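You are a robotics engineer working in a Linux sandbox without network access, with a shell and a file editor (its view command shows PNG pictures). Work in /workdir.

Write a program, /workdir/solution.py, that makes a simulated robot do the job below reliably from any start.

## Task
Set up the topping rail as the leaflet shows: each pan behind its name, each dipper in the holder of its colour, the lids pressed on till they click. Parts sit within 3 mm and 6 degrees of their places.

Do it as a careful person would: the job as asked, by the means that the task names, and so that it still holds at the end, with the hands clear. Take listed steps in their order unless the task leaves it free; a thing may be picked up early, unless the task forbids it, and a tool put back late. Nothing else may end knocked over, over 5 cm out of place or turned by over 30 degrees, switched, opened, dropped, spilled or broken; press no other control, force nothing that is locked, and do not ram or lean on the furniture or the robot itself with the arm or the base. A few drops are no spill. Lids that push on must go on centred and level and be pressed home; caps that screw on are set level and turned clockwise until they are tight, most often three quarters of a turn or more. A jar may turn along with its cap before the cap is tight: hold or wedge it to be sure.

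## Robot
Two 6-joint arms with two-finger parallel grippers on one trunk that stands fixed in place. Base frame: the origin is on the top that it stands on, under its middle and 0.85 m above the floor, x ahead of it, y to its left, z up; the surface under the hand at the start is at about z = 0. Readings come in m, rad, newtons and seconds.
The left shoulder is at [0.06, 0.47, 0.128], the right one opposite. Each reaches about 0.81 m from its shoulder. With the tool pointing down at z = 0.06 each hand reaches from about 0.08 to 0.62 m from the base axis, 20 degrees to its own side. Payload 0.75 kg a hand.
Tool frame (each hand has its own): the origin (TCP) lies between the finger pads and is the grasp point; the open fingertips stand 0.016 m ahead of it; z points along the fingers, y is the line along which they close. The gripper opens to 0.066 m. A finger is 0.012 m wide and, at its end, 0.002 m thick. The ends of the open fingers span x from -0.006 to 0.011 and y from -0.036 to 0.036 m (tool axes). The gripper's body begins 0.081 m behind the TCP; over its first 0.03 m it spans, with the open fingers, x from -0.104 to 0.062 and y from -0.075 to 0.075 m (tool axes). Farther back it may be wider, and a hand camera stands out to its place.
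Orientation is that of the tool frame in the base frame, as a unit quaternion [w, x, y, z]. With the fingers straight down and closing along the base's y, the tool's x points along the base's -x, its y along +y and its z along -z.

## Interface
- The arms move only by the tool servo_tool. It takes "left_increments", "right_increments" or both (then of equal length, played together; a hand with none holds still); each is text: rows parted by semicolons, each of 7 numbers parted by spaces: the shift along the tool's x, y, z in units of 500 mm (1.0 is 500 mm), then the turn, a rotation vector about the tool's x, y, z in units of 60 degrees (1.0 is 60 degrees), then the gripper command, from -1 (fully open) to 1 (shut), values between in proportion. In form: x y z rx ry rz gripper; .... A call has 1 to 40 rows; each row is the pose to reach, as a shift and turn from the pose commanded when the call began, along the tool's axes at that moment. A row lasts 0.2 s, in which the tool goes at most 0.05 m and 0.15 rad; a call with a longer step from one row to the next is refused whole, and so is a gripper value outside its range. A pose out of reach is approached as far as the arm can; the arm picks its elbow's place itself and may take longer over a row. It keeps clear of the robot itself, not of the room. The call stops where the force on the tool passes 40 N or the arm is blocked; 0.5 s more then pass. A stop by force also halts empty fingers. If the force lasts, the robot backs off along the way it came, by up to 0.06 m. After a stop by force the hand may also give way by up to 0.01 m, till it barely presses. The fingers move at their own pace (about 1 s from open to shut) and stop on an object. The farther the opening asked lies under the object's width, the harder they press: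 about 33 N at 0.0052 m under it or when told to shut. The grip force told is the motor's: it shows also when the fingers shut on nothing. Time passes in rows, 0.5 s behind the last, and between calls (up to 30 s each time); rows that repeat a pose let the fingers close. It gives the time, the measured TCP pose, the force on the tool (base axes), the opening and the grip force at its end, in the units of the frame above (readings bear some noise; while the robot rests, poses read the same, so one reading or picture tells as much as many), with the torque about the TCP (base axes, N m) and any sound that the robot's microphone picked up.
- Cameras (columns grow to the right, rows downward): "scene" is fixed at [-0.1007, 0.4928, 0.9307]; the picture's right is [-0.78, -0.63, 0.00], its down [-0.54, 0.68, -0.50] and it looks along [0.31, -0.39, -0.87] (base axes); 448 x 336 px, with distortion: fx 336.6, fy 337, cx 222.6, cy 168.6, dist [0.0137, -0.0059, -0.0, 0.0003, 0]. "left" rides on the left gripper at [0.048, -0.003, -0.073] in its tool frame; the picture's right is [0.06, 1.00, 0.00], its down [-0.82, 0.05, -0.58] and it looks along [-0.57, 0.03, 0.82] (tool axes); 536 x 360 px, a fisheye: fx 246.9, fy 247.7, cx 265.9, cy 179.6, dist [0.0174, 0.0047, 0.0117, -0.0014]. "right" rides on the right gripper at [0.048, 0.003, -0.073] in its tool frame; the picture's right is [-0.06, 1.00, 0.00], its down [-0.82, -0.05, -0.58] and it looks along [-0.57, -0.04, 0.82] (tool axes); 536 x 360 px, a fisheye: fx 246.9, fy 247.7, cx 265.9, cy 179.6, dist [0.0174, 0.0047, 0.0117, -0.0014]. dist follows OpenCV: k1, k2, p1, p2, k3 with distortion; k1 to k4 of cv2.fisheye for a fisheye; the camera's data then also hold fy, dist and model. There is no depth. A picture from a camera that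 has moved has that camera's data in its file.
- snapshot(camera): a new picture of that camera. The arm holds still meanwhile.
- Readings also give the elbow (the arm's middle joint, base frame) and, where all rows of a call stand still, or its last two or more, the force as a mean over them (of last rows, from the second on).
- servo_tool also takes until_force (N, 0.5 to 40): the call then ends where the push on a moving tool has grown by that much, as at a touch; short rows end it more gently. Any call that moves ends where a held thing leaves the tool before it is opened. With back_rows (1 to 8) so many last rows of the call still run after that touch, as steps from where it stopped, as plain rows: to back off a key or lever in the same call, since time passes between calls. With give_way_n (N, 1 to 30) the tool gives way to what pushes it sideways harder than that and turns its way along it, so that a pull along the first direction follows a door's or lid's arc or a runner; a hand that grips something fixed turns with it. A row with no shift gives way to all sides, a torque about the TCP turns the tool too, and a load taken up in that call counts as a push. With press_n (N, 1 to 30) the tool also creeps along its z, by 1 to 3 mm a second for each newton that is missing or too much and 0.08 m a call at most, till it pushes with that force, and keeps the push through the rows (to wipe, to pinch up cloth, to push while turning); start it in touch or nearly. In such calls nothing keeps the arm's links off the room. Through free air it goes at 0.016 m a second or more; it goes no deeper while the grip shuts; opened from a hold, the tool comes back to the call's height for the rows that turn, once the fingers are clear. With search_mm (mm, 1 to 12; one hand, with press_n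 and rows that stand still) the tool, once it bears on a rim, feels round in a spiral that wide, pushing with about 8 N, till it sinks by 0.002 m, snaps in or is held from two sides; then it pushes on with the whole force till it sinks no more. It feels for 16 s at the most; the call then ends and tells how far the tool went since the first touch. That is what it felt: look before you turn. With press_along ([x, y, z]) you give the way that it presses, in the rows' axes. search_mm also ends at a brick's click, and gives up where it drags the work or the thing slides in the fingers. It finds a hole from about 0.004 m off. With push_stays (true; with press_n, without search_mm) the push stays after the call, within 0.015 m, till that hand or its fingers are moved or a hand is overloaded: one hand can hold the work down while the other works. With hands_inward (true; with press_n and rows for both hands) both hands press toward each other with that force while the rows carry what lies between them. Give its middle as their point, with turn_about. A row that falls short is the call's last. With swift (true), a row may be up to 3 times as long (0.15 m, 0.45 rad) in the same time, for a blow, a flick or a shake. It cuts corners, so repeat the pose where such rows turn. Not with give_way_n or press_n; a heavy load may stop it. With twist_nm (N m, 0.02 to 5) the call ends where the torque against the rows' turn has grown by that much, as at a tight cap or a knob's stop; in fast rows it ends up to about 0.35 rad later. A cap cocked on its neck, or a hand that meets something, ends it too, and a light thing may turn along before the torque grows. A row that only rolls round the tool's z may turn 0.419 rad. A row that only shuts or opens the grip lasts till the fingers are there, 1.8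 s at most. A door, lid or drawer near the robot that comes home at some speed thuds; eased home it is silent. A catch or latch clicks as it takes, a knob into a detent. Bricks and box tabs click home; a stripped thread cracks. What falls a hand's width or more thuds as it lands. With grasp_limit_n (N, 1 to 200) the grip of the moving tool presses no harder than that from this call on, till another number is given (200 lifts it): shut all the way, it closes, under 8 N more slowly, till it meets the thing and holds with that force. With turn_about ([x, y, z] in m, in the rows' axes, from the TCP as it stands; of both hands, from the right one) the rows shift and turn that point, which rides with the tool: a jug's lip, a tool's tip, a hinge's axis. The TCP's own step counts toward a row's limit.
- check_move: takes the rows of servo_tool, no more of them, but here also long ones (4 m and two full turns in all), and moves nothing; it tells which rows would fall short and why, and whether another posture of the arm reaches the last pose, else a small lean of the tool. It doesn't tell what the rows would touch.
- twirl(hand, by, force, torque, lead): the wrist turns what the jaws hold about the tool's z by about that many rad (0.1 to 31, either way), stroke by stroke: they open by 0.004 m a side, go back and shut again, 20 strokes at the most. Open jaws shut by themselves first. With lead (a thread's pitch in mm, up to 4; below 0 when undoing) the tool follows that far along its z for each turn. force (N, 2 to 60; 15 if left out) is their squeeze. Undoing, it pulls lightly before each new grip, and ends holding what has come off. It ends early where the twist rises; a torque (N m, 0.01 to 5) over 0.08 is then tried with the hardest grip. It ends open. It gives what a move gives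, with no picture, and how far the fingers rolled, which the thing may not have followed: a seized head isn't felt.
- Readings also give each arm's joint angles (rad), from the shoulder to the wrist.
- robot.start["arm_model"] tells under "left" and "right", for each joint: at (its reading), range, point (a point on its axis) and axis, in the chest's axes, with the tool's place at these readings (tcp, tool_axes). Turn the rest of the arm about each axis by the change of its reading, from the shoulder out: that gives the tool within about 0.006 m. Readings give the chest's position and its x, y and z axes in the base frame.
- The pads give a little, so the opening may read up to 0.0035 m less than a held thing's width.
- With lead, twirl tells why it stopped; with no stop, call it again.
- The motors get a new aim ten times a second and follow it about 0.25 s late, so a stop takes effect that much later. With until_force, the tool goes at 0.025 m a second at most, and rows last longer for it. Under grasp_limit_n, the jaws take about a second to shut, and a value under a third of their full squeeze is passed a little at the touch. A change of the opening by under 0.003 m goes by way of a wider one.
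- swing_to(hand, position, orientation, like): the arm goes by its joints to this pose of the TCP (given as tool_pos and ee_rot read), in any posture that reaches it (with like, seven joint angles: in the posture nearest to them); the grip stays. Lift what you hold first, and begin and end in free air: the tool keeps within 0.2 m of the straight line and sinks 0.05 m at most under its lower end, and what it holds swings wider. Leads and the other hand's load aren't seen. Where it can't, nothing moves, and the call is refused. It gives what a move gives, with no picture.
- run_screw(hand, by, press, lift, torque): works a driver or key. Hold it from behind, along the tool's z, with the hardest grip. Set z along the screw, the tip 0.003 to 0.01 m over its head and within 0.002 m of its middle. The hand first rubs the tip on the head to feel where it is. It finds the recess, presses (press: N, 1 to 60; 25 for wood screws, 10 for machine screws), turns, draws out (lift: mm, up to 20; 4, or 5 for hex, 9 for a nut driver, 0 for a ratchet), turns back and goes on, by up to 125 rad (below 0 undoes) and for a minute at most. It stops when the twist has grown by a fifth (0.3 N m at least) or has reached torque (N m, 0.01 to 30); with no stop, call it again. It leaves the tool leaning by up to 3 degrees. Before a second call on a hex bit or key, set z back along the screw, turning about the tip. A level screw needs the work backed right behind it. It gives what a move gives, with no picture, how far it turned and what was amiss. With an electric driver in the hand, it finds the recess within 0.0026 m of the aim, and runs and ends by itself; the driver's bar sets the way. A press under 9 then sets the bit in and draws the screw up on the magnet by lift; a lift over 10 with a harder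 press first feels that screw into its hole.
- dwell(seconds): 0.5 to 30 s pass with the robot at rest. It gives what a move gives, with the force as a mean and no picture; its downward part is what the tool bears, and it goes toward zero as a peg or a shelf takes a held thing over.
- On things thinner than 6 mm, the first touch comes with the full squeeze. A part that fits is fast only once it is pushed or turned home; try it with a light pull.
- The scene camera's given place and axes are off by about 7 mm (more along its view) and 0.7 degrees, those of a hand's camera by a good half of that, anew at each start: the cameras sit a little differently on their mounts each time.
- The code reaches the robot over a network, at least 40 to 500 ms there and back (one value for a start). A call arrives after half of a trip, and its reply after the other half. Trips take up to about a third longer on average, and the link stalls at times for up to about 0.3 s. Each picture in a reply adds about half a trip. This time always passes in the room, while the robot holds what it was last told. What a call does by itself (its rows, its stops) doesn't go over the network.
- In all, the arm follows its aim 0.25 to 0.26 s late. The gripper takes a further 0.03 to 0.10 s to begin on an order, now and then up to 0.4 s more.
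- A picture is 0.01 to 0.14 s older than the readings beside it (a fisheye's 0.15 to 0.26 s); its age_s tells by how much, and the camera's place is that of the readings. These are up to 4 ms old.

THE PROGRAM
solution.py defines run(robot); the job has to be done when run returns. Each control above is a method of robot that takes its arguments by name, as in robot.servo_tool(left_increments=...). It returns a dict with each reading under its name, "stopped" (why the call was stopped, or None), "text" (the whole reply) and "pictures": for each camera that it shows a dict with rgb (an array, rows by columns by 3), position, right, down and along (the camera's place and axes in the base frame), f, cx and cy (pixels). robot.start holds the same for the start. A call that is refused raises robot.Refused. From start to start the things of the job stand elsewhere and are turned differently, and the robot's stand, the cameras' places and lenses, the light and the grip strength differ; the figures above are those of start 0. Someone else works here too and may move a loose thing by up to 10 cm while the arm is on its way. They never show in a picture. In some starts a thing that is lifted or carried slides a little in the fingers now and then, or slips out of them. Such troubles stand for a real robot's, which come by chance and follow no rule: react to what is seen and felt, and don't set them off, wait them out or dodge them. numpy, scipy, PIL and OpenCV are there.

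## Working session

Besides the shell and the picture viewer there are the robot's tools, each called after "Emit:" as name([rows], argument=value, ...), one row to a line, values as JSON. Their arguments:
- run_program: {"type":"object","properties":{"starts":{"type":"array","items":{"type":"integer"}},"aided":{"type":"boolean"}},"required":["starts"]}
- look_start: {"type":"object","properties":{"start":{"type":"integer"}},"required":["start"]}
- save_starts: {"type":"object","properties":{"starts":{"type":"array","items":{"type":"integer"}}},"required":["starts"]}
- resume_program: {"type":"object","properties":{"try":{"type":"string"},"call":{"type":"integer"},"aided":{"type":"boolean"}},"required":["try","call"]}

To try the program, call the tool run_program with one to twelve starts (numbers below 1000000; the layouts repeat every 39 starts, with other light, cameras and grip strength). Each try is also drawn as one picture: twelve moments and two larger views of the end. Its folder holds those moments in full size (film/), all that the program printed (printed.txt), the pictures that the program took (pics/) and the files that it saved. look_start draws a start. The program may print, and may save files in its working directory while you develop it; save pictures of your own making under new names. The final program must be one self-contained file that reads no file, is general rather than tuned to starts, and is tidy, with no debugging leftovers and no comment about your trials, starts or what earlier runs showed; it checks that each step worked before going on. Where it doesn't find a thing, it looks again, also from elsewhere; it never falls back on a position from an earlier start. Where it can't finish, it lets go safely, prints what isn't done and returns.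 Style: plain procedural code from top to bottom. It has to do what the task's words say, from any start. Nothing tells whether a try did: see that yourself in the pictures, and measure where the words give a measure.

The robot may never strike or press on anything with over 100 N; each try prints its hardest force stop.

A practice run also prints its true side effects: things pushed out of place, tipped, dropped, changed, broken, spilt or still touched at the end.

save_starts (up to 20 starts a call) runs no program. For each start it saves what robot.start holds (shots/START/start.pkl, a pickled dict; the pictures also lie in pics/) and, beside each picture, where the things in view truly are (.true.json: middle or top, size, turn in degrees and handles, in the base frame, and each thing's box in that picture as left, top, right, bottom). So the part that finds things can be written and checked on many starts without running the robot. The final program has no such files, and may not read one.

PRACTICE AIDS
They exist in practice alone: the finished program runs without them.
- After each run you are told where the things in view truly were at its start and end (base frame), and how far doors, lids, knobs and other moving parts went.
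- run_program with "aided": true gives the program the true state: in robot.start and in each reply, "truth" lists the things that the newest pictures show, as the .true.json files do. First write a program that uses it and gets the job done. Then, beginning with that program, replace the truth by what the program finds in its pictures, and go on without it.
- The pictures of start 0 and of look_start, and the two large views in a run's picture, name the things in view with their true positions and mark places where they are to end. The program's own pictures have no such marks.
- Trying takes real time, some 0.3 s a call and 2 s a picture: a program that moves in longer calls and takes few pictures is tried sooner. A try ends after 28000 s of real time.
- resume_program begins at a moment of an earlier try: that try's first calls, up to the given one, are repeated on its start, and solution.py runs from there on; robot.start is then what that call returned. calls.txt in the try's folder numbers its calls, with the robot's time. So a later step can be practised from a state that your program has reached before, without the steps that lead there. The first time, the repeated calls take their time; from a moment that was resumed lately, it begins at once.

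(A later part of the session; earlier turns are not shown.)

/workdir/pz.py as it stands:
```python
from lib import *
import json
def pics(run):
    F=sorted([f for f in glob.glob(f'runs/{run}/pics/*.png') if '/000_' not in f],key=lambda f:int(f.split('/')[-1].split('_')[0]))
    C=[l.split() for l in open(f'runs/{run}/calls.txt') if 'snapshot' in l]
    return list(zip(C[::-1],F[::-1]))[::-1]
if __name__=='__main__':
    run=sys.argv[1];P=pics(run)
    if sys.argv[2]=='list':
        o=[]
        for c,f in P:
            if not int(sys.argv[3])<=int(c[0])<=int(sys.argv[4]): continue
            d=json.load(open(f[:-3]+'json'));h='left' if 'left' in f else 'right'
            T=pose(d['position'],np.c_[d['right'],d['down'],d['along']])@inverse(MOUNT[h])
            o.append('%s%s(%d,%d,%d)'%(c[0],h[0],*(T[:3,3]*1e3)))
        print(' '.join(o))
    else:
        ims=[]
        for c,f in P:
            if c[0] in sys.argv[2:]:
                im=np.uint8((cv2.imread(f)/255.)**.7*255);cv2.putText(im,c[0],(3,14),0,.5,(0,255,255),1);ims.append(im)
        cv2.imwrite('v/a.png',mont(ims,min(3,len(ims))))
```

```bash
cd /workdir && ls && wc -l src/*
```

```text
P0.pkl
ba.py
ba0.pkl
ba1.pkl
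ba1.py
bardata.py
bart.py
bd0.pkl
bd1.pkl
body.py
body2.pkl
body3.py
body4.py
body5.py
build.py
cal.pkl
cal0.py
capt.py
capv.py
chg.py
data.py
dbgway.py
ed.py
errs.pkl
exp1.py
exp2.py
exp3.py
exp4.py
exp5.py
exp6.py
exp7.py
explib.py
fin.py
final_v1.py
final_v2.py
fr.py
harness.py
holderr.py
jl.py
kin.py
kincal0.py
kincal1.py
kincal2.py
leaf.py
lib.py
lidshift.py
lint.py
meas.py
mont.py
movetest.py
mv.py
p0.txt
p1.txt
packs.py
partfit.py
pics
plantest.py
pz.py
railfit.py
replay.py
runs
shots
show.py
slid.py
solution.py
src
src_ba
src_v1
src_v2
src_v3
src_v4
src_v5
src_v6
start0
summ.py
t.py
tr.py
up.py
v
vis.py
x1.py
x10.py
x11.py
x12.py
x2.py
x3.py
x4.py
x5.py
x6.py
x7.py
x8.py
x9.py
y1.py
y2.py
y3.py
    78 src/a_base.py
    73 src/b_arm.py
   202 src/c_shapes.py
   193 src/d_see.py
    66 src/e_find.py
   334 src/f_move.py
   297 src/g_survey.py
   229 src/h_plan.py
   359 src/i_work.py
   202 src/j_run.py
  2033 total
```

```bash
cd /workdir && cat src/j_run.py
```

```text
# ---------------------------------------------------------------- the job

PLACES = {"pack": [(None, flat(s * PACK_X, WELL_Y, FLOOR)) for s in (-1, 1)],
          "bar": [(None, flat(s * POCKET_X, WELL_Y, POCKET_FLOOR)) for s in (-1, 1)],
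          "pan": [(colour, flat(x, WELL_Y, PAN_SEAT)) for colour, x in SLOT_X.items()],
          "lid": [(None, flat(x, WELL_Y, PAN_SEAT + LID_SEAT)) for x in SLOT_X.values()],
          "dipper": [(colour, flat(x, HOLDER_Y, LEDGE)) for colour, x in SLOT_X.items()]}


def new_job(robot):
    job = {"robot": robot, "reading": dict(robot.start), "heard": "", "random": np.random.default_rng(0),
           "things": [], "lost": [], "in_vain": [], "rail": None, "failures": {}, "unchecked": None, "disturbed": False,
           "held": dict.fromkeys(HANDS), "opening": dict.fromkeys(HANDS, WIDEST),
           "errors": dict.fromkeys(HANDS, np.zeros(17)),
           "places": [{"kind": kind, "colour": colour, "pose": T, "done": False, "tries": 0}
                      for kind in PLACES for colour, T in PLACES[kind]]}
    for name in ("offset", "trim", "side", "heading", "joints", "aim", "goal"):
        job[name] = dict.fromkeys(HANDS, np.zeros(6))
    return job


def search_everywhere(job, views):
    """Searches the counter; once something was lost, the rail too."""
    for level in (0.003, 0.022, 0.035, 0.071, 0.085) if job["disturbed"] else (0.003,):
        if missing(job):
            search_closely(job, views, level)


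def take_stock(job, views):
    """Looks over the whole counter, from other places again while something is missing."""
    for shift in (0.0, 0.04, -0.03):
        for hand in HANDS[::-1]:
            views += tour(job, hand, survey_poses(hand, shift))
        search_rail(job, views[-8:])
        job["things"] = [thing for thing in job["things"]
                         if not is_loose(job, thing) or share_in_place(job, thing, views) > SEEN]
        search_everywhere(job, views)
        if not missing(job):
            break
    job["trays"] = tray_map(job, views)
    find_caps(job, views)


def get_ready(job):
    """Calibrates the arms and finds all things; starts anew if that goes wrong. Tells whether it worked."""
    for _ in range(3):
        try:
            take_stock(job, learn_arms(job))
            return True
        except Trouble as trouble:
            print(f"Trying again, as {trouble}.")
    return False


def find_again(job):
    """Looks round the places where things were lost; if that fails, over the whole counter."""
    views, lost, job["disturbed"] = [], job["lost"], True
    for turn, thing in product((0, 1), lost):
        point = np.r_[thing["pose"][:2, 3], 0.03]
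        views += look_at(job, hands_for(point)[turn], point, 4, (0.25, 0.35))
        if views and (all(other is not job["rail"] for other in lost) or search_rail(job, views)):
            search_everywhere(job, views)
            if not missing(job):
                find_caps(job, views)
                break
    else:
        take_stock(job, views)
    job["lost"] = []


def seat_for(job, kind, T):
    """Where a part is aimed at: packs and pans a little apart from each other, a lid where its pan is."""
    if kind in ("pack", "pan"):
        return pose((0.009 * T[0, 3], 0, 0)) @ T
    if kind == "lid":
        pans = [on_rail(job, thing["pose"]) for thing in job["things"] if thing["kind"] == "pan"]
        pan = min(pans, key=lambda other: np.linalg.norm((other - T)[:3, 3]))
        return flat(*pan[:2, 3], T[2, 3], yaw_of(T) + (yaw_of(pan) - yaw_of(T) + np.pi / 2) % np.pi - np.pi / 2)
    return T


def sits_right(job, thing):
    """Whether a thing is well within the tolerance of its seat; after some tries, the tolerance itself will do."""
    step, margin = gap(on_rail(job, thing["pose"]), thing["seat"]), 0.75 if thing["place"]["tries"] < 3 else 1.0
    return np.linalg.norm(step[:3]) < 0.003 * margin and np.linalg.norm(step[3:]) < np.radians(6) * margin


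def check_places(job, hand, newest):
    """Inspects the part just set in and the others of its kind, twice if in doubt. What is amiss is set in again."""
    views = views_of_rail(job, hand, newest["seat"])
    placed = [thing for thing in job["things"] if thing["kind"] == newest["kind"] and thing["place"]]
    for thing in [thing for thing in placed if not (inspect(job, thing, views) and sits_right(job, thing))]:
        note("DOUBT", thing["kind"]) #dbg
        if not inspect(job, thing, views_of_rail(job, hands_for(thing["pose"][:3, 3])[0], thing["seat"])):
            forget(job, thing)
        elif not sits_right(job, thing) and thing["kind"] != "lid":
            note("MISPLACED", thing["kind"]) #dbg
            unplace(thing)


def occupy(job, hand, place, thing, seat):
    """Notes that a thing is in its place and has yet to be inspected."""
    thing.update(place=place, seat=seat)
    place.update(done=True, tries=place["tries"] + 1)
    job["unchecked"] = (hand, thing)


def move_one(job, things, places):
    """Brings one of the things to its place, or nearer to it."""
    for thing, place in product(things, places):
        step = gap(on_rail(job, thing["pose"]), place["pose"])
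        if thing["kind"] == "pack" and np.linalg.norm(step[:2]) < 0.06 and step[2] < 0.005:
            seat = place["pose"] @ flat(0, 0, 0, np.pi * (abs(step[5]) > np.pi / 2))
            return occupy(job, drag(job, thing, seat), place, thing, seat)
    thing, grip, bank, place, T = plan_move(job, things, places)
    hand = grip["hand"]
    note("MOVE", thing["kind"], hand, "call", job["robot"].count, thing["pose"][:3, 3] * 1e3, "to", T[:3, 3] * 1e3, "tool", grip["tool"][:3, 3] * 1e3, grip["tool"][:3, 2], "bank", round(np.degrees(bank))) #dbg
    job["failures"][grip["name"]] = job["failures"].get(grip["name"], 0) + 0.6
    take(job, thing, grip, bank)
    if place is None:
        set_down(job, hand, T)
    else:
        set_in(job, hand, seat_for(job, thing["kind"], T))
        occupy(job, hand, place, thing, T)
        let_go(job, hand)
    job["failures"][grip["name"]] -= 0.6


def free_hands(job):
    """After a step that failed: puts back what a hand still holds, and gets the hands clear."""
    for hand in HANDS:
        thing = job["held"][hand]
        if is_holding(job, hand):
            rise(job, hand, np.clip(RIM + 0.03 - (job["goal"][hand] @ thing["in_hand"])[2, 3], 0.0, 0.1))
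            home, thing["home"] = thing["home"], job["rail"]["pose"]
            set_down(job, hand, flat(*home[:3, 3], yaw_of(home)) if tilt_of(home) < 0.1 else thing["home"])
        elif thing:
            thing["pose"], job["held"][hand] = tool_now(job, hand) @ thing["in_hand"], None
            forget(job, thing)
        if job["goal"][hand][2, 3] < 0.16:
            set_opening(job, hand, job["opening"][hand])
            rise(job, hand, 0.17 - job["goal"][hand][2, 3])


def do_step(job, kind):
    """Sets in all parts of one kind. Tells whether that worked."""
    failed, patience = False, 12
    for _ in range(50):
        places = [place for place in job["places"] if place["kind"] == kind and not place["done"]]
        things = [thing for thing in job["things"] if thing["kind"] == kind and not thing["place"]]
        try:
            if failed:
                free_hands(job)
            elif job["lost"] or len(things) < len(places):
                find_again(job)
                if any(name[0] == kind for name in missing(job)):
                    patience -= 3
                    raise Trouble(f"a {kind} isn't to be seen")
            elif job["unchecked"]:
                check_places(job, *job["unchecked"])
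                job["unchecked"] = None
            elif places:
                move_one(job, things, places)
            else:
                return True
            failed = False
        except Trouble as trouble:
            note("TROUBLE", job["robot"].count, trouble) #dbg
            checkpoint(job, "trouble") #dbg
            failed, patience = True, patience - 1 - 2 * ("no hand can" in str(trouble))
            if patience <= 0:
                print(f"Giving up, as {trouble}.")
                break
            print(f"Trying again, as {trouble}.")
    return False


def finish(job, hand):
    """Leaves a hand empty and parked."""
    try:
        free_hands(job)
    except Trouble:
        if is_holding(job, hand):
            set_down_below(job, hand)
    park(job, hand)


def run(robot):
    job = new_job(robot)
    if get_ready(job):
        for kind in PLACES:
            if not do_step(job, kind):
                break
    for hand in sorted(HANDS, key=lambda hand: job["goal"][hand] is PARKED[hand]):
        try:
            finish(job, hand)
        except Trouble as trouble:
            print(f"The {hand} hand isn't parked, as {trouble}.")
    undone = [" ".join(filter(None, (place["colour"], place["kind"]))) for place in job["places"] if not place["done"]]
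    print("Not in place: " + ", ".join(undone) + "." if undone else "The rail is set up.")
```

```bash
cd /workdir && export OMP_NUM_THREADS=1 OPENBLAS_NUM_THREADS=1 && python pz.py 027_start184 121 128; grep -n "" runs/027_start184/notes.txt | sed -n 1,80p | cut -c1-220
```

```text
1:cal left 4 0.0
2:cal left 6 0.0
3:cal left 8 0.0
4:cal left 10 0.8172153485250384
5:cal left 12 0.8339151022612711
6:cal left 16 0.8532140700222174
7:cal left 18 0.8824547188695567
8:cal left 20 0.8272109364620157
9:cal left 22 0.8135942030333257
10:cal left 24 0.8362581819346039
11:cal left 28 0.8586673673997628
12:cal left 30 0.8900994852511506
13:cal left 32 0.8247376492422042
14:cal left 34 0.7989339909142084
15:cal left 36 0.850686514096805
16:cal right 40 0.8545703628222109
17:cal right 42 0.8486637764790053
18:cal right 44 0.8670806147257561
19:cal right 46 0.868214386552318
20:cal right 48 0.8823587648909824
21:cal right 52 0.8492432667128407
22:cal right 54 0.8563703159781038
23:cal right 56 0.8473919764331842
24:cal right 58 0.884845358919263
25:cal right 60 0.8681914410089228
26:misfits [0.8 1.3 0.8 1.1 0.2 0.1 0.9 0.8 1.7 0.2 1.3 2.4 0.5 0.5 0.8 0.4 0.1 0.6 0.7 0.5 0.8 0.3] rail [ 0.3 -0. ] -20.301553073690446 [  9.1  -7.9  -3.5 -27.1  22.3  -7.6  -1.6   0.   -6.4   4.3   2.1   0.    0.9  -0
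27:search rail [np.float64(0.82), np.float64(0.47), np.float64(0.38)] [ 1.  -0.5  0.9  0.5 -1.9 -2.8]
28:  cand leaflet None [508.9 -49.7   2.5] -93 0.91 0.88 0.84 70.0
29:  cand leaflet None [507.4 -85.2   1.7] -93 0.76 0.71 0.68 70.0
30:  cand leaflet None [510.1 -33.4   1.9] -93 0.74 0.76 0.70 70.0
31:  cand leaflet None [ 505.2 -123.2    1.8] -93 0.68 0.74 0.69 70.0
32:  cand leaflet None [512.9  12.5   1.6] -93 0.68 0.69 0.68 70.0
33:  cand leaflet None [ 503.  -159.7    1.8] -93 0.62 0.73 0.68 70.0
34:  cand leaflet None [515.5  55.2   1.2] -93 0.61 0.64 0.59 70.0
35:  cand leaflet None [ 500.6 -198.8    2.2] -93 0.54 0.79 0.75 70.0
36:found leaflet None [508.9 -49.7   2.5] -93 tilt 0.7 2.14
37:  cand pan black [396.4 197.    6.4] 98 1.01 0.77 0.73 70.0
38:  cand pan black [ 653.4 -565.     3.7] 92 0.83 0.57 0.00 70.0
39:  cand pan black [ 654.  -599.     3.9] 91 0.71 0.58 0.00 70.0
40:  cand pan black [ 655.6 -629.3    2.9] 90 0.66 0.54 0.00 70.0
41:  cand pan black [ 655.8 -653.9    2.2] 90 0.65 0.55 0.00 70.0
42:  cand pan black [ 656.  -682.5    2.1] 91 0.62 0.57 0.00 70.0
43:  cand pan black [383.8 326.1   6.3] 97 0.50 0.81 0.75 70.0
44:  cand pan black [423.3 200.8   6.7] 98 0.50 0.58 0.56 63.1
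45:found pan black [396.4 197.    6.4] 98 tilt 0.1 1.77
46:  cand pan yellow [228.9 321.1   6.4] 93 1.11 0.77 0.82 70.0
47:  cand pan yellow [ 579.6 -590.     1.7] 2 0.66 0.64 0.00 70.0
48:  cand pan yellow [ 576.  -659.5    2.4] 173 0.65 0.68 0.54 70.0
49:  cand pan yellow [ 579.3 -617.8    2.2] 0 0.63 0.69 0.55 70.0
50:  cand pan yellow [197.6 318.8   6.9] 94 0.62 0.59 0.57 62.6
51:  cand pan yellow [258.9 322.4   6.3] 94 0.58 0.59 0.57 70.0
52:  cand pan yellow [ 575.6 -684.4    4.9] 92 0.56 0.68 0.53 70.0
53:  cand pan yellow [ 589.2 -562.9    3.2] 91 0.53 0.55 0.00 70.0
54:found pan yellow [228.9 321.1   6.4] 93 tilt 0.5 1.88
55:  cand pan red [383.8 326.1   6.3] 97 1.23 0.81 0.75 58.1
56:  cand pan red [360.3 323.2   6.5] 96 0.61 0.59 0.59 43.1
57:  cand pan red [411.5 329.4   6.3] 97 0.61 0.61 0.60 58.0
58:  cand pan red [373.7 352.1   4.3] 22 0.53 0.49 0.48 56.5
59:  cand pan red [397.3 297.2   4.9] 18 0.50 0.53 0.52 18.0
60:found pan red [383.8 326.1   6.3] 97 tilt 0.3 2.04
61:  cand pack None [264.8 226.1   7.5] 4 1.00 0.88 0.86 36.0
62:  cand pack None [ 35.5 198.    0.6] 123 0.97 0.88 0.89 70.0
63:  cand pack None [ 41.9 191.2   3.3] 121 0.66 0.77 0.79 70.0
64:  cand pack None [292.4 227.3   7.5] -176 0.62 0.59 0.57 11.9
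65:  cand pack None [ 24.7 219.1   2.9] 122 0.60 0.60 0.57 70.0
66:  cand pack None [241.9 224.5   7.7] 4 0.60 0.63 0.60 36.0
67:found pack None [264.8 226.1   7.5] 4 tilt 0.7 1.88
68:found pack None [ 35.5 198.    0.6] 123 tilt 3.4 1.85
69:  cand lid None [ 377.7 -476.     5.8] 94 1.15 0.86 0.87 70.0
70:  cand lid None [ 238.1 -479.5    7.1] 42 1.08 0.80 0.81 36.7
71:  cand lid None [ 369.2 -354.1    6.1] 94 1.06 0.86 0.87 70.0
72:found lid None [ 377.7 -476.     5.8] 94 tilt 0.4 2.01
73:found lid None [ 369.2 -354.1    6.1] 94 tilt 0.3 1.93
74:found lid None [ 238.1 -479.5    7.1] 42 tilt 0.3 1.88
75:  cand dipper black [ 217.4 -310.7    5.7] -87 1.02 0.85 0.83 70.0
76:  cand dipper black [ -21.5 -383.4    1.2] 106 0.76 0.29 0.28 3.4
77:  cand dipper black [-20.5 380.    0.1] 81 0.73 0.35 0.26 4.6
78:  cand dipper black [166.7 396.2   4.9] 96 0.71 0.40 0.37 11.6
79:  cand dipper black [  83.  -349.9    5.3] -109 0.70 0.41 0.38 5.7
80:  cand dipper black [ 580.8 -550.     1.9] -9 0.70 0.57 0.00 70.0
```

View /workdir/v/a.png

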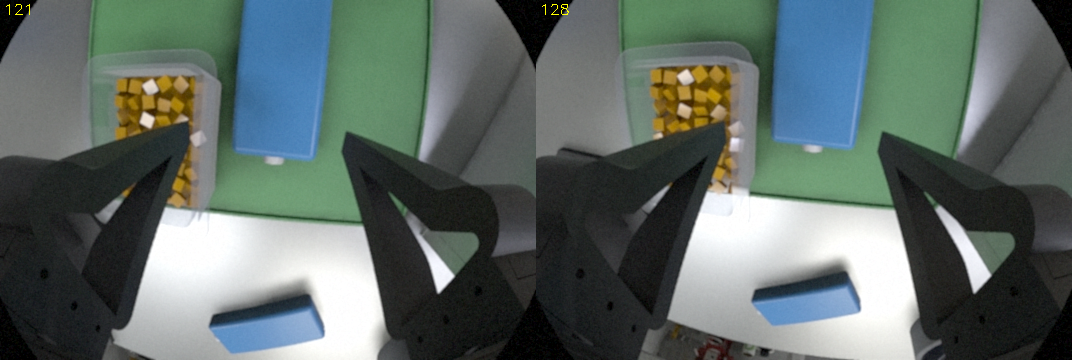

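```bash
cd /workdir && export OMP_NUM_THREADS=1 OPENBLAS_NUM_THREADS=1 && cat src/i_work.py
```

```text
# ---------------------------------------------------------------- keeping track of things

def tool_in(job, view):
    return true_tool(view["hand"], view["joints"], job["errors"][view["hand"]])


def unplace(thing):
    if thing["place"]:
        thing["place"]["done"], thing["place"] = False, None


def forget(job, thing):
    """Notes that a thing has to be looked for."""
    note("FORGET", thing["kind"], thing["colour"], thing["pose"][:3, 3] * 1e3) #dbg
    job["lost"].append(thing)
    unplace(thing)
    if thing is not job["rail"]:
        job["things"] = [other for other in job["things"] if other is not thing]


def share_in_place(job, thing, views):
    """The share of a thing's edges that the views show where it is believed to be."""
    shape, T, others = thing["shape"], thing["pose"], screens(job, thing)
    views, spread = best_views(views, shape, T, others), spread_of(0.0015, 0.001, 0.5, 1)
    return snap_to_edges(views, shape, T, T, spread, others, (2.0, 1.3, 1.0))[2]


def is_loose(job, thing):
    return thing["kind"] != "leaflet" and not is_on_rail(job, thing)


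def check_surroundings(job, view, target):
    """Makes sure that the rail and the loose things near the target are still where they were."""
    for thing in job["things"]:
        if (thing is not target and (thing is job["rail"] or is_loose(job, thing))
                and np.linalg.norm((view["camera"] - thing["pose"])[:3, 3]) < 0.33
                and len(visible_edges(view, thing["shape"], thing["pose"], screens(job, thing))[0]) > 35
                and share_in_place(job, thing, [view]) < 0.42):
            forget(job, thing)
    if job["lost"]:
        raise Trouble("something was moved")


def locate(job, thing, view, guess):
    """Measures where a thing stands, near a guess."""
    spread = spread_of(0.003, 0.0006, 1 if thing["kind"] == "pack" else 0.4, 3)
    T, share = fit_lengthwise([view], thing["shape"], guess, spread, screens(job, thing))
    note("locate", thing["kind"], view["call"], "%.2f" % share, gap(T, guess) * 1e3, T[:3, 3] * 1e3) #dbg
    seen(view, thing, T) #dbg
    if share < SEEN or np.linalg.norm(gap(T, guess)[:3]) > 0.014:
        forget(job, thing)
        raise Trouble(f"the {thing['kind']} isn't where it was")
    thing["pose"] = T


def is_blocked(job, hand):
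    """Whether the fingers are kept from going where they were told to."""
    return abs(read_opening(job, hand) - job["opening"][hand]) > 0.004


def is_holding(job, hand):
    return job["held"][hand] is not None and is_blocked(job, hand)


def hold_in(job, views, doubt):
    """Where the held thing is at the last view, its share of matched edges, and whether it seems to have slid.

    doubt scales how far it may have shifted without sliding.
    """
    hand, tool = views[-1]["hand"], tool_in(job, views[-1])
    thing, views = job["held"][hand], [dict(view, camera=views[-1]["camera"]) for view in views]
    known, shape, others = tool @ thing["in_hand"], thing["shape"], screens(job, thing)
    arm = known[:3, 3] - carry(tool, [0, 0, FINGERTIP - 0.004])
    J = np.block([[tool[:3, :3], np.cross(tool[:3, :3].T, arm).T], [np.zeros((3, 3)), tool[:3, :3]]])
    usual, slid = [0.001, 0.0004, 0.0008, 0.008, 0.012, 0.008], [0.005, 0.0006, 0.005, 0.03, 0.15, 0.03]
    T, _, share = fit(views, shape, known, doubt ** 2 * J @ np.diag(usual) ** 2 @ J.T, others)
    note("hold", thing["kind"], views[-1]["call"], "%.2f" % share, gap(inverse(tool) @ T, thing["in_hand"]) * 1e3) #dbg
    for start in (known, tool @ inverse(thing["grip"]["tool"]))[:1 + (share < SEEN)]:
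        other, _, other_share = fit(views, shape, start, J @ np.diag(slid) ** 2 @ J.T, others)
        if other_share > max(SEEN, share + 0.08 + 20 * max(0.0, (other - start)[2, 3])):
            note("SLID", thing["kind"], views[-1]["call"], "%.2f" % other_share, gap(inverse(tool) @ other, thing["in_hand"]) * 1e3, len(views)) #dbg
            return other, other_share, True
    return T, share, False


def measure_hold(job, views, doubt):
    """Measures how the hand holds its thing. Tells whether the views show it there."""
    hand = views[-1]["hand"]
    thing = job["held"][hand]
    thing["pose"], share, _ = hold_in(job, views, doubt)
    seen(views[-1], thing, thing["pose"]) #dbg
    if share > SEEN:
        thing["in_hand"] = inverse(tool_in(job, views[-1])) @ thing["pose"]
    return share > SEEN and is_holding(job, hand)


def check_hold(job, views, doubt):
    if not measure_hold(job, views, doubt):
        raise Trouble(f"the {job['held'][views[-1]['hand']]['kind']} isn't in the hand as it should be")


def rail_in(job, view):
    """The rail's pose as this view shows it, so that the camera's own errors drop out; None if it isn't there."""
    known = job["rail"]["pose"]
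    level = flat(*known[:2, 3], 0, yaw_of(known))
    T, _, share = fit([view], RAIL, level, spread_of(0.002, 0.0007, 0.15, 0.6), screens(job, job["rail"]))
    note("rail", view["call"], "%.2f" % share, gap(T, level) * 1e3) #dbg
    seen(view, job["rail"], T) #dbg
    return T if share > 0.5 else None


def find_rail_while_holding(job, hand):
    """Looks for the rail from higher up, without tipping what the hand holds."""
    rise(job, hand, 0.08)
    top, views = job["goal"][hand], []
    for x, y in ((0, 0), (0, 0.07), (0, -0.07), (-0.07, 0), (0.04, 0)):
        T = nudged(top, np.array([x, y, 0, 0, 0, 0]))
        if strain(job, hand, T, 0.05) < np.inf and arm_room(job, hand, T, obstacles(job, hand)) > 0.02:
            slide(job, hand, T)
            views.append(look(job, hand))
            job["held"][hand]["pose"] = T @ job["held"][hand]["in_hand"]
            if search_rail(job, views):
                return
    forget(job, job["rail"])
    raise Trouble("the rail isn't where it was")


def views_of_rail(job, hand, seat):
    """Views of a seat on the rail from several sides, their cameras set right by the rail that they show."""
    views = [] if job["goal"][hand] is PARKED[hand] else [look(job, hand)]
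    views += look_at(job, hand, carry(job["rail"]["pose"] @ seat, [0, 0, 0.02]), 4 - len(views), (0.17, 0.23))
    rails = [(view, T) for view in views if (T := rail_in(job, view)) is not None]
    if not rails or len(rails) < len(views) / 2:
        forget(job, job["rail"])
        raise Trouble("the rail isn't where it was")
    move_rail(job, rails[-1][1])
    return [dict(view, camera=job["rail"]["pose"] @ inverse(T) @ view["camera"]) for view, T in rails]


def inspect(job, thing, views):
    """Measures how a thing lies near its seat on the rail. Tells whether it shows there."""
    shape, seat, others = thing["shape"], job["rail"]["pose"] @ thing["seat"], screens(job, thing)
    seated, share = fit_lengthwise(views, shape, seat, spread_of(0.003, 0.0003, 0.15, 2.5), others)
    free, _, free_share = fit(views, shape, raised(seated, 0.004), spread_of(0.003, 0.004, 4, 3), others)
    thing["pose"] = free if free_share > share + 0.05 and free[2, 3] > seated[2, 3] + 0.0015 else seated
    note("RESULT", thing["kind"], views[-1]["call"], len(views), "%.2f" % share, gap(on_rail(job, seated), thing["seat"]) * 1e3, "%.2f" % free_share, gap(on_rail(job, free), thing["seat"]) * 1e3) #dbg
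    for view in views: seen(view, thing, true_camera(view["hand"], view["joints"], job["errors"][view["hand"]]) @ inverse(view["camera"]) @ thing["pose"]) #dbg
    return max(share, free_share) > SEEN


# ---------------------------------------------------------------- taking and setting down

OVER = 0.028


def take(job, thing, grip, bank):
    hand, tool, known, kind = grip["hand"], banked(grip, bank), thing["pose"], thing["kind"]
    checkpoint(job, "take") #dbg
    go(job, hand, raised(known @ tool, LOOK_HEIGHT))
    set_opening(job, hand, grip["open"])
    for _ in range(4):
        view = look(job, hand)
        locate(job, thing, view, known)
        check_surroundings(job, view, thing)
        if miss_of(tool_in(job, view), raised(thing["pose"] @ tool, OVER)) < 0.0015:
            break
        settle(job, hand, raised(thing["pose"] @ tool, OVER), 0.001)
    slide(job, hand, thing["pose"] @ tool)
    note("  down", gap(job["goal"][hand], tool_now(job, hand)) * 1e3) #dbg
    view = look(job, hand)
    locate(job, thing, view, thing["pose"])
    if np.linalg.norm(gap(tool_in(job, view), thing["pose"] @ tool)[:3]) > 0.005:
        raise Trouble(f"the fingers didn't get to the {kind}")
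    set_opening(job, hand, WIDEST if kind == "pan" else 0.0)
    note("shut", read_opening(job, hand), job["reading"][hand + "_finger_force"]) #dbg
    if abs(read_opening(job, hand) - grip["width"] + 0.001) > (0.008 if kind == "pan" else 0.004):
        if not is_blocked(job, hand):
            job["in_vain"].append(thing)
        set_opening(job, hand, grip["open"])
        forget(job, thing)
        raise Trouble(f"the fingers missed the {kind}")
    off_centre = gap(inverse(tool_in(job, view)) @ thing["pose"], inverse(tool))
    thing.update(grip=grip, home=thing["pose"], in_hand=nudged(inverse(grip["tool"]), off_centre * [1, 0, 1, 0, 1, 0]))
    job["held"][hand] = thing
    over_rim = RIM + 0.015 - known[2, 3] if is_on_rail(job, {"pose": known}) else 0.0
    slide(job, hand, raised(job["goal"][hand], max(LOOK_HEIGHT, over_rim)))
    check_hold(job, [look(job, hand)], 1 + 8 * abs(bank))


def let_go(job, hand):
    thing = job["held"][hand]
    thing["pose"], job["held"][hand] = tool_now(job, hand) @ thing["in_hand"], None
    set_opening(job, hand, thing["grip"]["loose"])
    slide(job, hand, raised(job["goal"][hand], max(LOOK_HEIGHT, HANDLING[thing["kind"]]["wait"][2] - 0.02)))


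def set_down(job, hand, spot):
    """Sets the held thing on the counter: at spot or, where the hand has no room there, at a free spot near it."""
    thing = job["held"][hand]
    boxes = {hand: obstacles(job, hand, thing)}

    def cost(T):
        return cost_at(job, thing["grip"], T @ inverse(thing["in_hand"]), boxes)

    for _ in range(3):
        if is_on_rail(job, {"pose": spot}) or cost(spot) == np.inf:
            spots = [(cost(T) + 3 * size_of(gap(T, spot)), T) for T in free_spots(job, thing)]
            least, spot = min(spots, key=lambda entry: entry[0], default=(np.inf, None))
            if least == np.inf:
                break
        go(job, hand, raised(spot @ inverse(thing["in_hand"]), LOOK_HEIGHT))
        known = measure_hold(job, [look(job, hand)], 1.0)
        if cost(spot) < np.inf:
            settle(job, hand, raised(spot @ inverse(thing["in_hand"]), 0.012 if known else 0.03), 0.0015)
            slide(job, hand, raised(spot @ inverse(thing["in_hand"]), -0.0005))
            let_go(job, hand)
            thing["pose"] = spot
            return
    raise Trouble(f"there is no room to set the {thing['kind']} down")


def set_down_below(job, hand):
    """Lowers the held thing onto whatever is under it, and lets go."""
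    thing = job["held"][hand]
    hull, boxes = carry(job["goal"][hand] @ thing["in_hand"], thing["shape"]["hull"]), obstacles(job, hand, thing)
    depths = (depth for depth in np.arange(0, 0.4, 0.002) if distances(hull - depth * UP, boxes).min() < 0.002)
    slide(job, hand, raised(job["goal"][hand], -next(depths, 0.0)))
    let_go(job, hand)


# ---------------------------------------------------------------- setting into the rail

# Where a thing is aimed (in the rail's axes) on its first try and on the ones after it.
SHIFTS = np.array([(0, 0), (0, 0), (0.6, 0), (-0.6, 0), (0, 0.6), (0, -0.6)]) * 1e-3


def tool_for(job, hand, seat):
    """The tool's pose for letting the held thing go at a seat (given in the rail's frame)."""
    thing = job["held"][hand]
    kind, opening = thing["kind"], thing["grip"]["loose"]
    T = release_pose(kind, job["rail"]["pose"] @ seat, inverse(thing["in_hand"]), opening,
                     obstacles(dict(job, things=[job["rail"]]), hand))
    boxes = obstacles(job, hand, thing)
    if awkwardness(job, hand, T, waiting_pose(job, kind, T), opening, boxes, -0.001, 0.0) == np.inf:
        raise Trouble(f"the {kind} can't be set in with this grip")
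    return T


def line_up(job, hand, seat):
    """Brings the held thing just over its seat. Tells whether the rail was still there."""
    kind = job["held"][hand]["kind"]
    near, within = HANDLING[kind]["near"], HANDLING[kind]["within"]
    T = tool_for(job, hand, seat)
    go(job, hand, waiting_pose(job, kind, T))
    for attempt in range(6):
        views = [look(job, hand)]
        # A holder's rim can pass for the dipper's cup, so a slide has to show against another background too.
        if attempt and kind == "dipper" and hold_in(job, views, 0.35)[2]:
            slide(job, hand, waiting_pose(job, kind, T))
            views.append(look(job, hand))
        check_hold(job, views, 0.35 if attempt else 0.7)
        rail = rail_in(job, views[-1])
        if rail is None:
            slide(job, hand, waiting_pose(job, kind, T))
            find_rail_while_holding(job, hand)
            return False
        move_rail(job, rail)
        T = tool_for(job, hand, seat)
        note("line up", attempt, gap(raised(T, near), tool_in(job, views[-1])) * 1e3) #dbg
        if miss_of(tool_in(job, views[-1]), raised(T, near)) < within * (0.9 + 0.35 * attempt):
            break
        if attempt == 0:
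            settle(job, hand, waiting_pose(job, kind, T), 0.002, 2)
        settle(job, hand, raised(T, near), within)
    return True


def press_lid(job, hand, T):
    """Pushes the held lid down until it clicks. Tells whether it did."""
    job["heard"] = ""
    slide(job, hand, T)
    for _ in range(6):
        note("press", gap(T, tool_now(job, hand)) * 1e3, job["reading"][hand + "_force"], job["heard"]) #dbg
        if "snap" in job["heard"] or job["reading"][hand + "_force"][2] > 28:
            break
        slide(job, hand, raised(job["goal"][hand], -0.004))
    slide(job, hand, T)
    return "snap" in job["heard"]


def lower(job, hand, T):
    """Lowers the held thing into its seat. Tells whether it got far enough to be let go."""
    thing = job["held"][hand]
    seated = T @ thing["in_hand"]
    slide(job, hand, T)
    note("  down", gap(T, tool_now(job, hand)) * 1e3, job["reading"][hand + "_force"]) #dbg
    if gap(tool_now(job, hand), T)[2] < 0.0025:
        return True
    check_hold(job, [look(job, hand)], 1.0)
    hull = thing["shape"]["hull"]
    note("  high", (carry(thing["pose"], hull) - carry(seated, hull))[:, 2].max() * 1e3) #dbg
    return (carry(thing["pose"], hull) - carry(seated, hull))[:, 2].max() < HANDLING[thing["kind"]]["drop"]


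def set_in(job, hand, seat):
    """Sets the held thing into a seat on the rail."""
    kind = job["held"][hand]["kind"]
    checkpoint(job, "set_in", seat) #dbg
    for x, y in SHIFTS:
        aim = pose((x, y, 0)) @ seat
        if line_up(job, hand, aim):
            T = tool_for(job, hand, aim)
            checkpoint(job, "lined", seat) #dbg
            if (press_lid if kind == "lid" else lower)(job, hand, T):
                look(job, hand) if kind in ("lid", "dipper") else None #dbg
                return
            look(job, hand) if kind == "lid" else None #dbg
            note("RETRY", kind, job["robot"].count) #dbg
            slide(job, hand, waiting_pose(job, kind, T))
    raise Trouble(f"the {kind} doesn't go into its place")


def drag(job, pack, seat):
    """Slides an ice pack over the well's floor toward its seat, with the fingertips pressed on the end farthest off."""
    goal = job["rail"]["pose"] @ seat
    points = np.array([[x, 0, 0.022] for x in (0, -0.03, 0.03)])
    point = points[np.argmax(np.linalg.norm(carry(goal, points) - carry(pack["pose"], points), axis=1) + [0.001, 0, 0])]
    options = []
    for hand, yaw, lean in product(HANDS, ACROSS_X + ACROSS_Y, np.radians([0, -10, -20, -30])):
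        T = pose(carry(pack["pose"], point), pointing(yaw_of(goal) + yaw, lean)) @ pose((-0.0025, 0, -FINGERTIP))
        cost = awkwardness(job, hand, T, raised(T, 0.085), 0.01, obstacles(job, hand, pack), 0.003)
        options.append((cost - lean + 0.3 * (yaw in ACROSS_X), hand, T))
    cost, hand, T = min(options, key=lambda option: option[0])
    if cost == np.inf:
        raise Trouble("no hand gets at the pack")
    go(job, hand, raised(T, 0.085))
    set_opening(job, hand, 0.01)
    settle(job, hand, raised(T, 0.015), 0.0015)
    slide(job, hand, raised(T, -0.0035))
    wanted, start = (carry(goal, point) - carry(pack["pose"], point)) * [1, 1, 0], None
    for turn in range(12):
        view = look(job, hand)
        rail = rail_in(job, view)
        if rail is None or np.linalg.norm(gap(job["goal"][hand], tool_now(job, hand))[:2]) > 0.012:
            break
        move_rail(job, rail)
        locate(job, pack, view, pack["pose"])
        start = carry(on_rail(job, pack["pose"]), point) if start is None else start
        miss = wanted - (carry(pack["pose"], point) - carry(rail, start)) * [1, 1, 0]
        note("drag", miss * 1e3, gap(job["goal"][hand], tool_now(job, hand)) * 1e3, job["reading"][hand + "_force"]) #dbg
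        if miss @ unit(wanted) < 0.0008:
            break
        stride = min(np.linalg.norm(miss), 0.006) + 0.002 * (turn == 0)
        slide(job, hand, nudged(job["goal"][hand], np.r_[stride * unit(miss), 0, 0, 0]))
    slide(job, hand, tool_now(job, hand))
    slide(job, hand, raised(job["goal"][hand], 0.085))
    return hand
```

```bash
cd /workdir && cat ed.py; cat build.py; cat meas.py
```

```text
def sub(f,a,b):
    s=open('/workdir/src/'+f).read();assert s.count(a)==1,(f,s.count(a),a);open('/workdir/src/'+f,'w').write(s.replace(a,b))
def fn(f,name,new):
    """replace a top-level function (new may be '' or hold several)"""
    import re
    s=open('/workdir/src/'+f).read();m=re.search(r'^def %s\(.*?(?=^\S|\Z)'%name,s,re.S|re.M);assert m,(f,name)
    tail='\n\n\n' if m.end()<len(s) or s.endswith('\n\n') else '\n'
    open('/workdir/src/'+f,'w').write(s[:m.start()]+(new.strip('\n')+tail if new.strip() else '')+s[m.end():])
import sys,glob
s='\n\n\n'.join(open(f).read().strip('\n') for f in sorted(glob.glob('/workdir/src/*.py')))+'\n'
if sys.argv[1]=='final': s=''.join(l for l in s.splitlines(True) if not l.rstrip().endswith('#dbg'))
else:
    s+=open('/workdir/harness.py').read()
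    for f in sys.argv[2:]: s+=open(f).read()
open('/workdir/solution.py','w').write(s);compile(s,'solution.py','exec');print(len(s.splitlines()),'lines')
import numpy as np, sys
# each line: start; rail x y yaw; then kind x y z yaw ... (mm, degrees)
def check(text):
    for line in text.strip().split('\n'):
        f=[s.split() for s in line.split(';')]
        name=f[0][0]; rx,ry,ra=map(float,f[1]); things=[(t[0],*map(float,t[1:])) for t in f[2:]]
        goals={'P':[(-90,27.3),(0,27.3),(90,27.3)],'L':[(-90,27.3),(0,27.3),(90,27.3)],'B':[(-45,27.3),(45,27.3)],'K':[(-60.2,27.3),(65,27.3)],'D':[(-90,-58),(0,-58),(90,-58)]}
        zs={'P':62,'L':96,'B':78,'K':17,'D':80}
        best=None
        for da in np.arange(-.5,.51,.05):
          for dx in (-.5,-.25,0,.25,.5):
            for dy in (-.5,-.25,0,.25,.5):
              a=np.radians(ra+da); R=np.array([[np.cos(a),np.sin(a)],[-np.sin(a),np.cos(a)]]); out=[]
              for k,x,y,z,yaw in things:
                p=R@[x-rx-dx,y-ry-dy]; g=min(goals[k],key=lambda g:np.hypot(*(p-g)))
                out.append((k,np.hypot(*(p-g)),z-zs[k],(yaw-ra+(180 if k in'KD' else 90))%(360 if k in 'KD' else 180)-(180 if k in'KD' else 90)))
              c=sum(o[1]**2*(4 if o[0]=='B' else 1) for o in out)
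              if best is None or c<best[0]: best=(c,out,da)
              if abs(da)<1e-6 and dx==0 and dy==0: plain=out
        print(name,'plain',' '.join('%s%.1f'%(k,max(o[1] for o in plain if o[0]==k)) for k in 'KBPLD' if any(o[0]==k for o in plain)),
              '| rounding fitted',' '.join('%s%.1f'%(k,max(o[1] for o in best[1] if o[0]==k)) for k in 'KBPLD' if any(o[0]==k for o in plain)),
              '| dz',max(abs(o[2]) for o in plain),'yaw',max(abs(o[3]) for o in plain))
if __name__=='__main__': check(sys.stdin.read())
```

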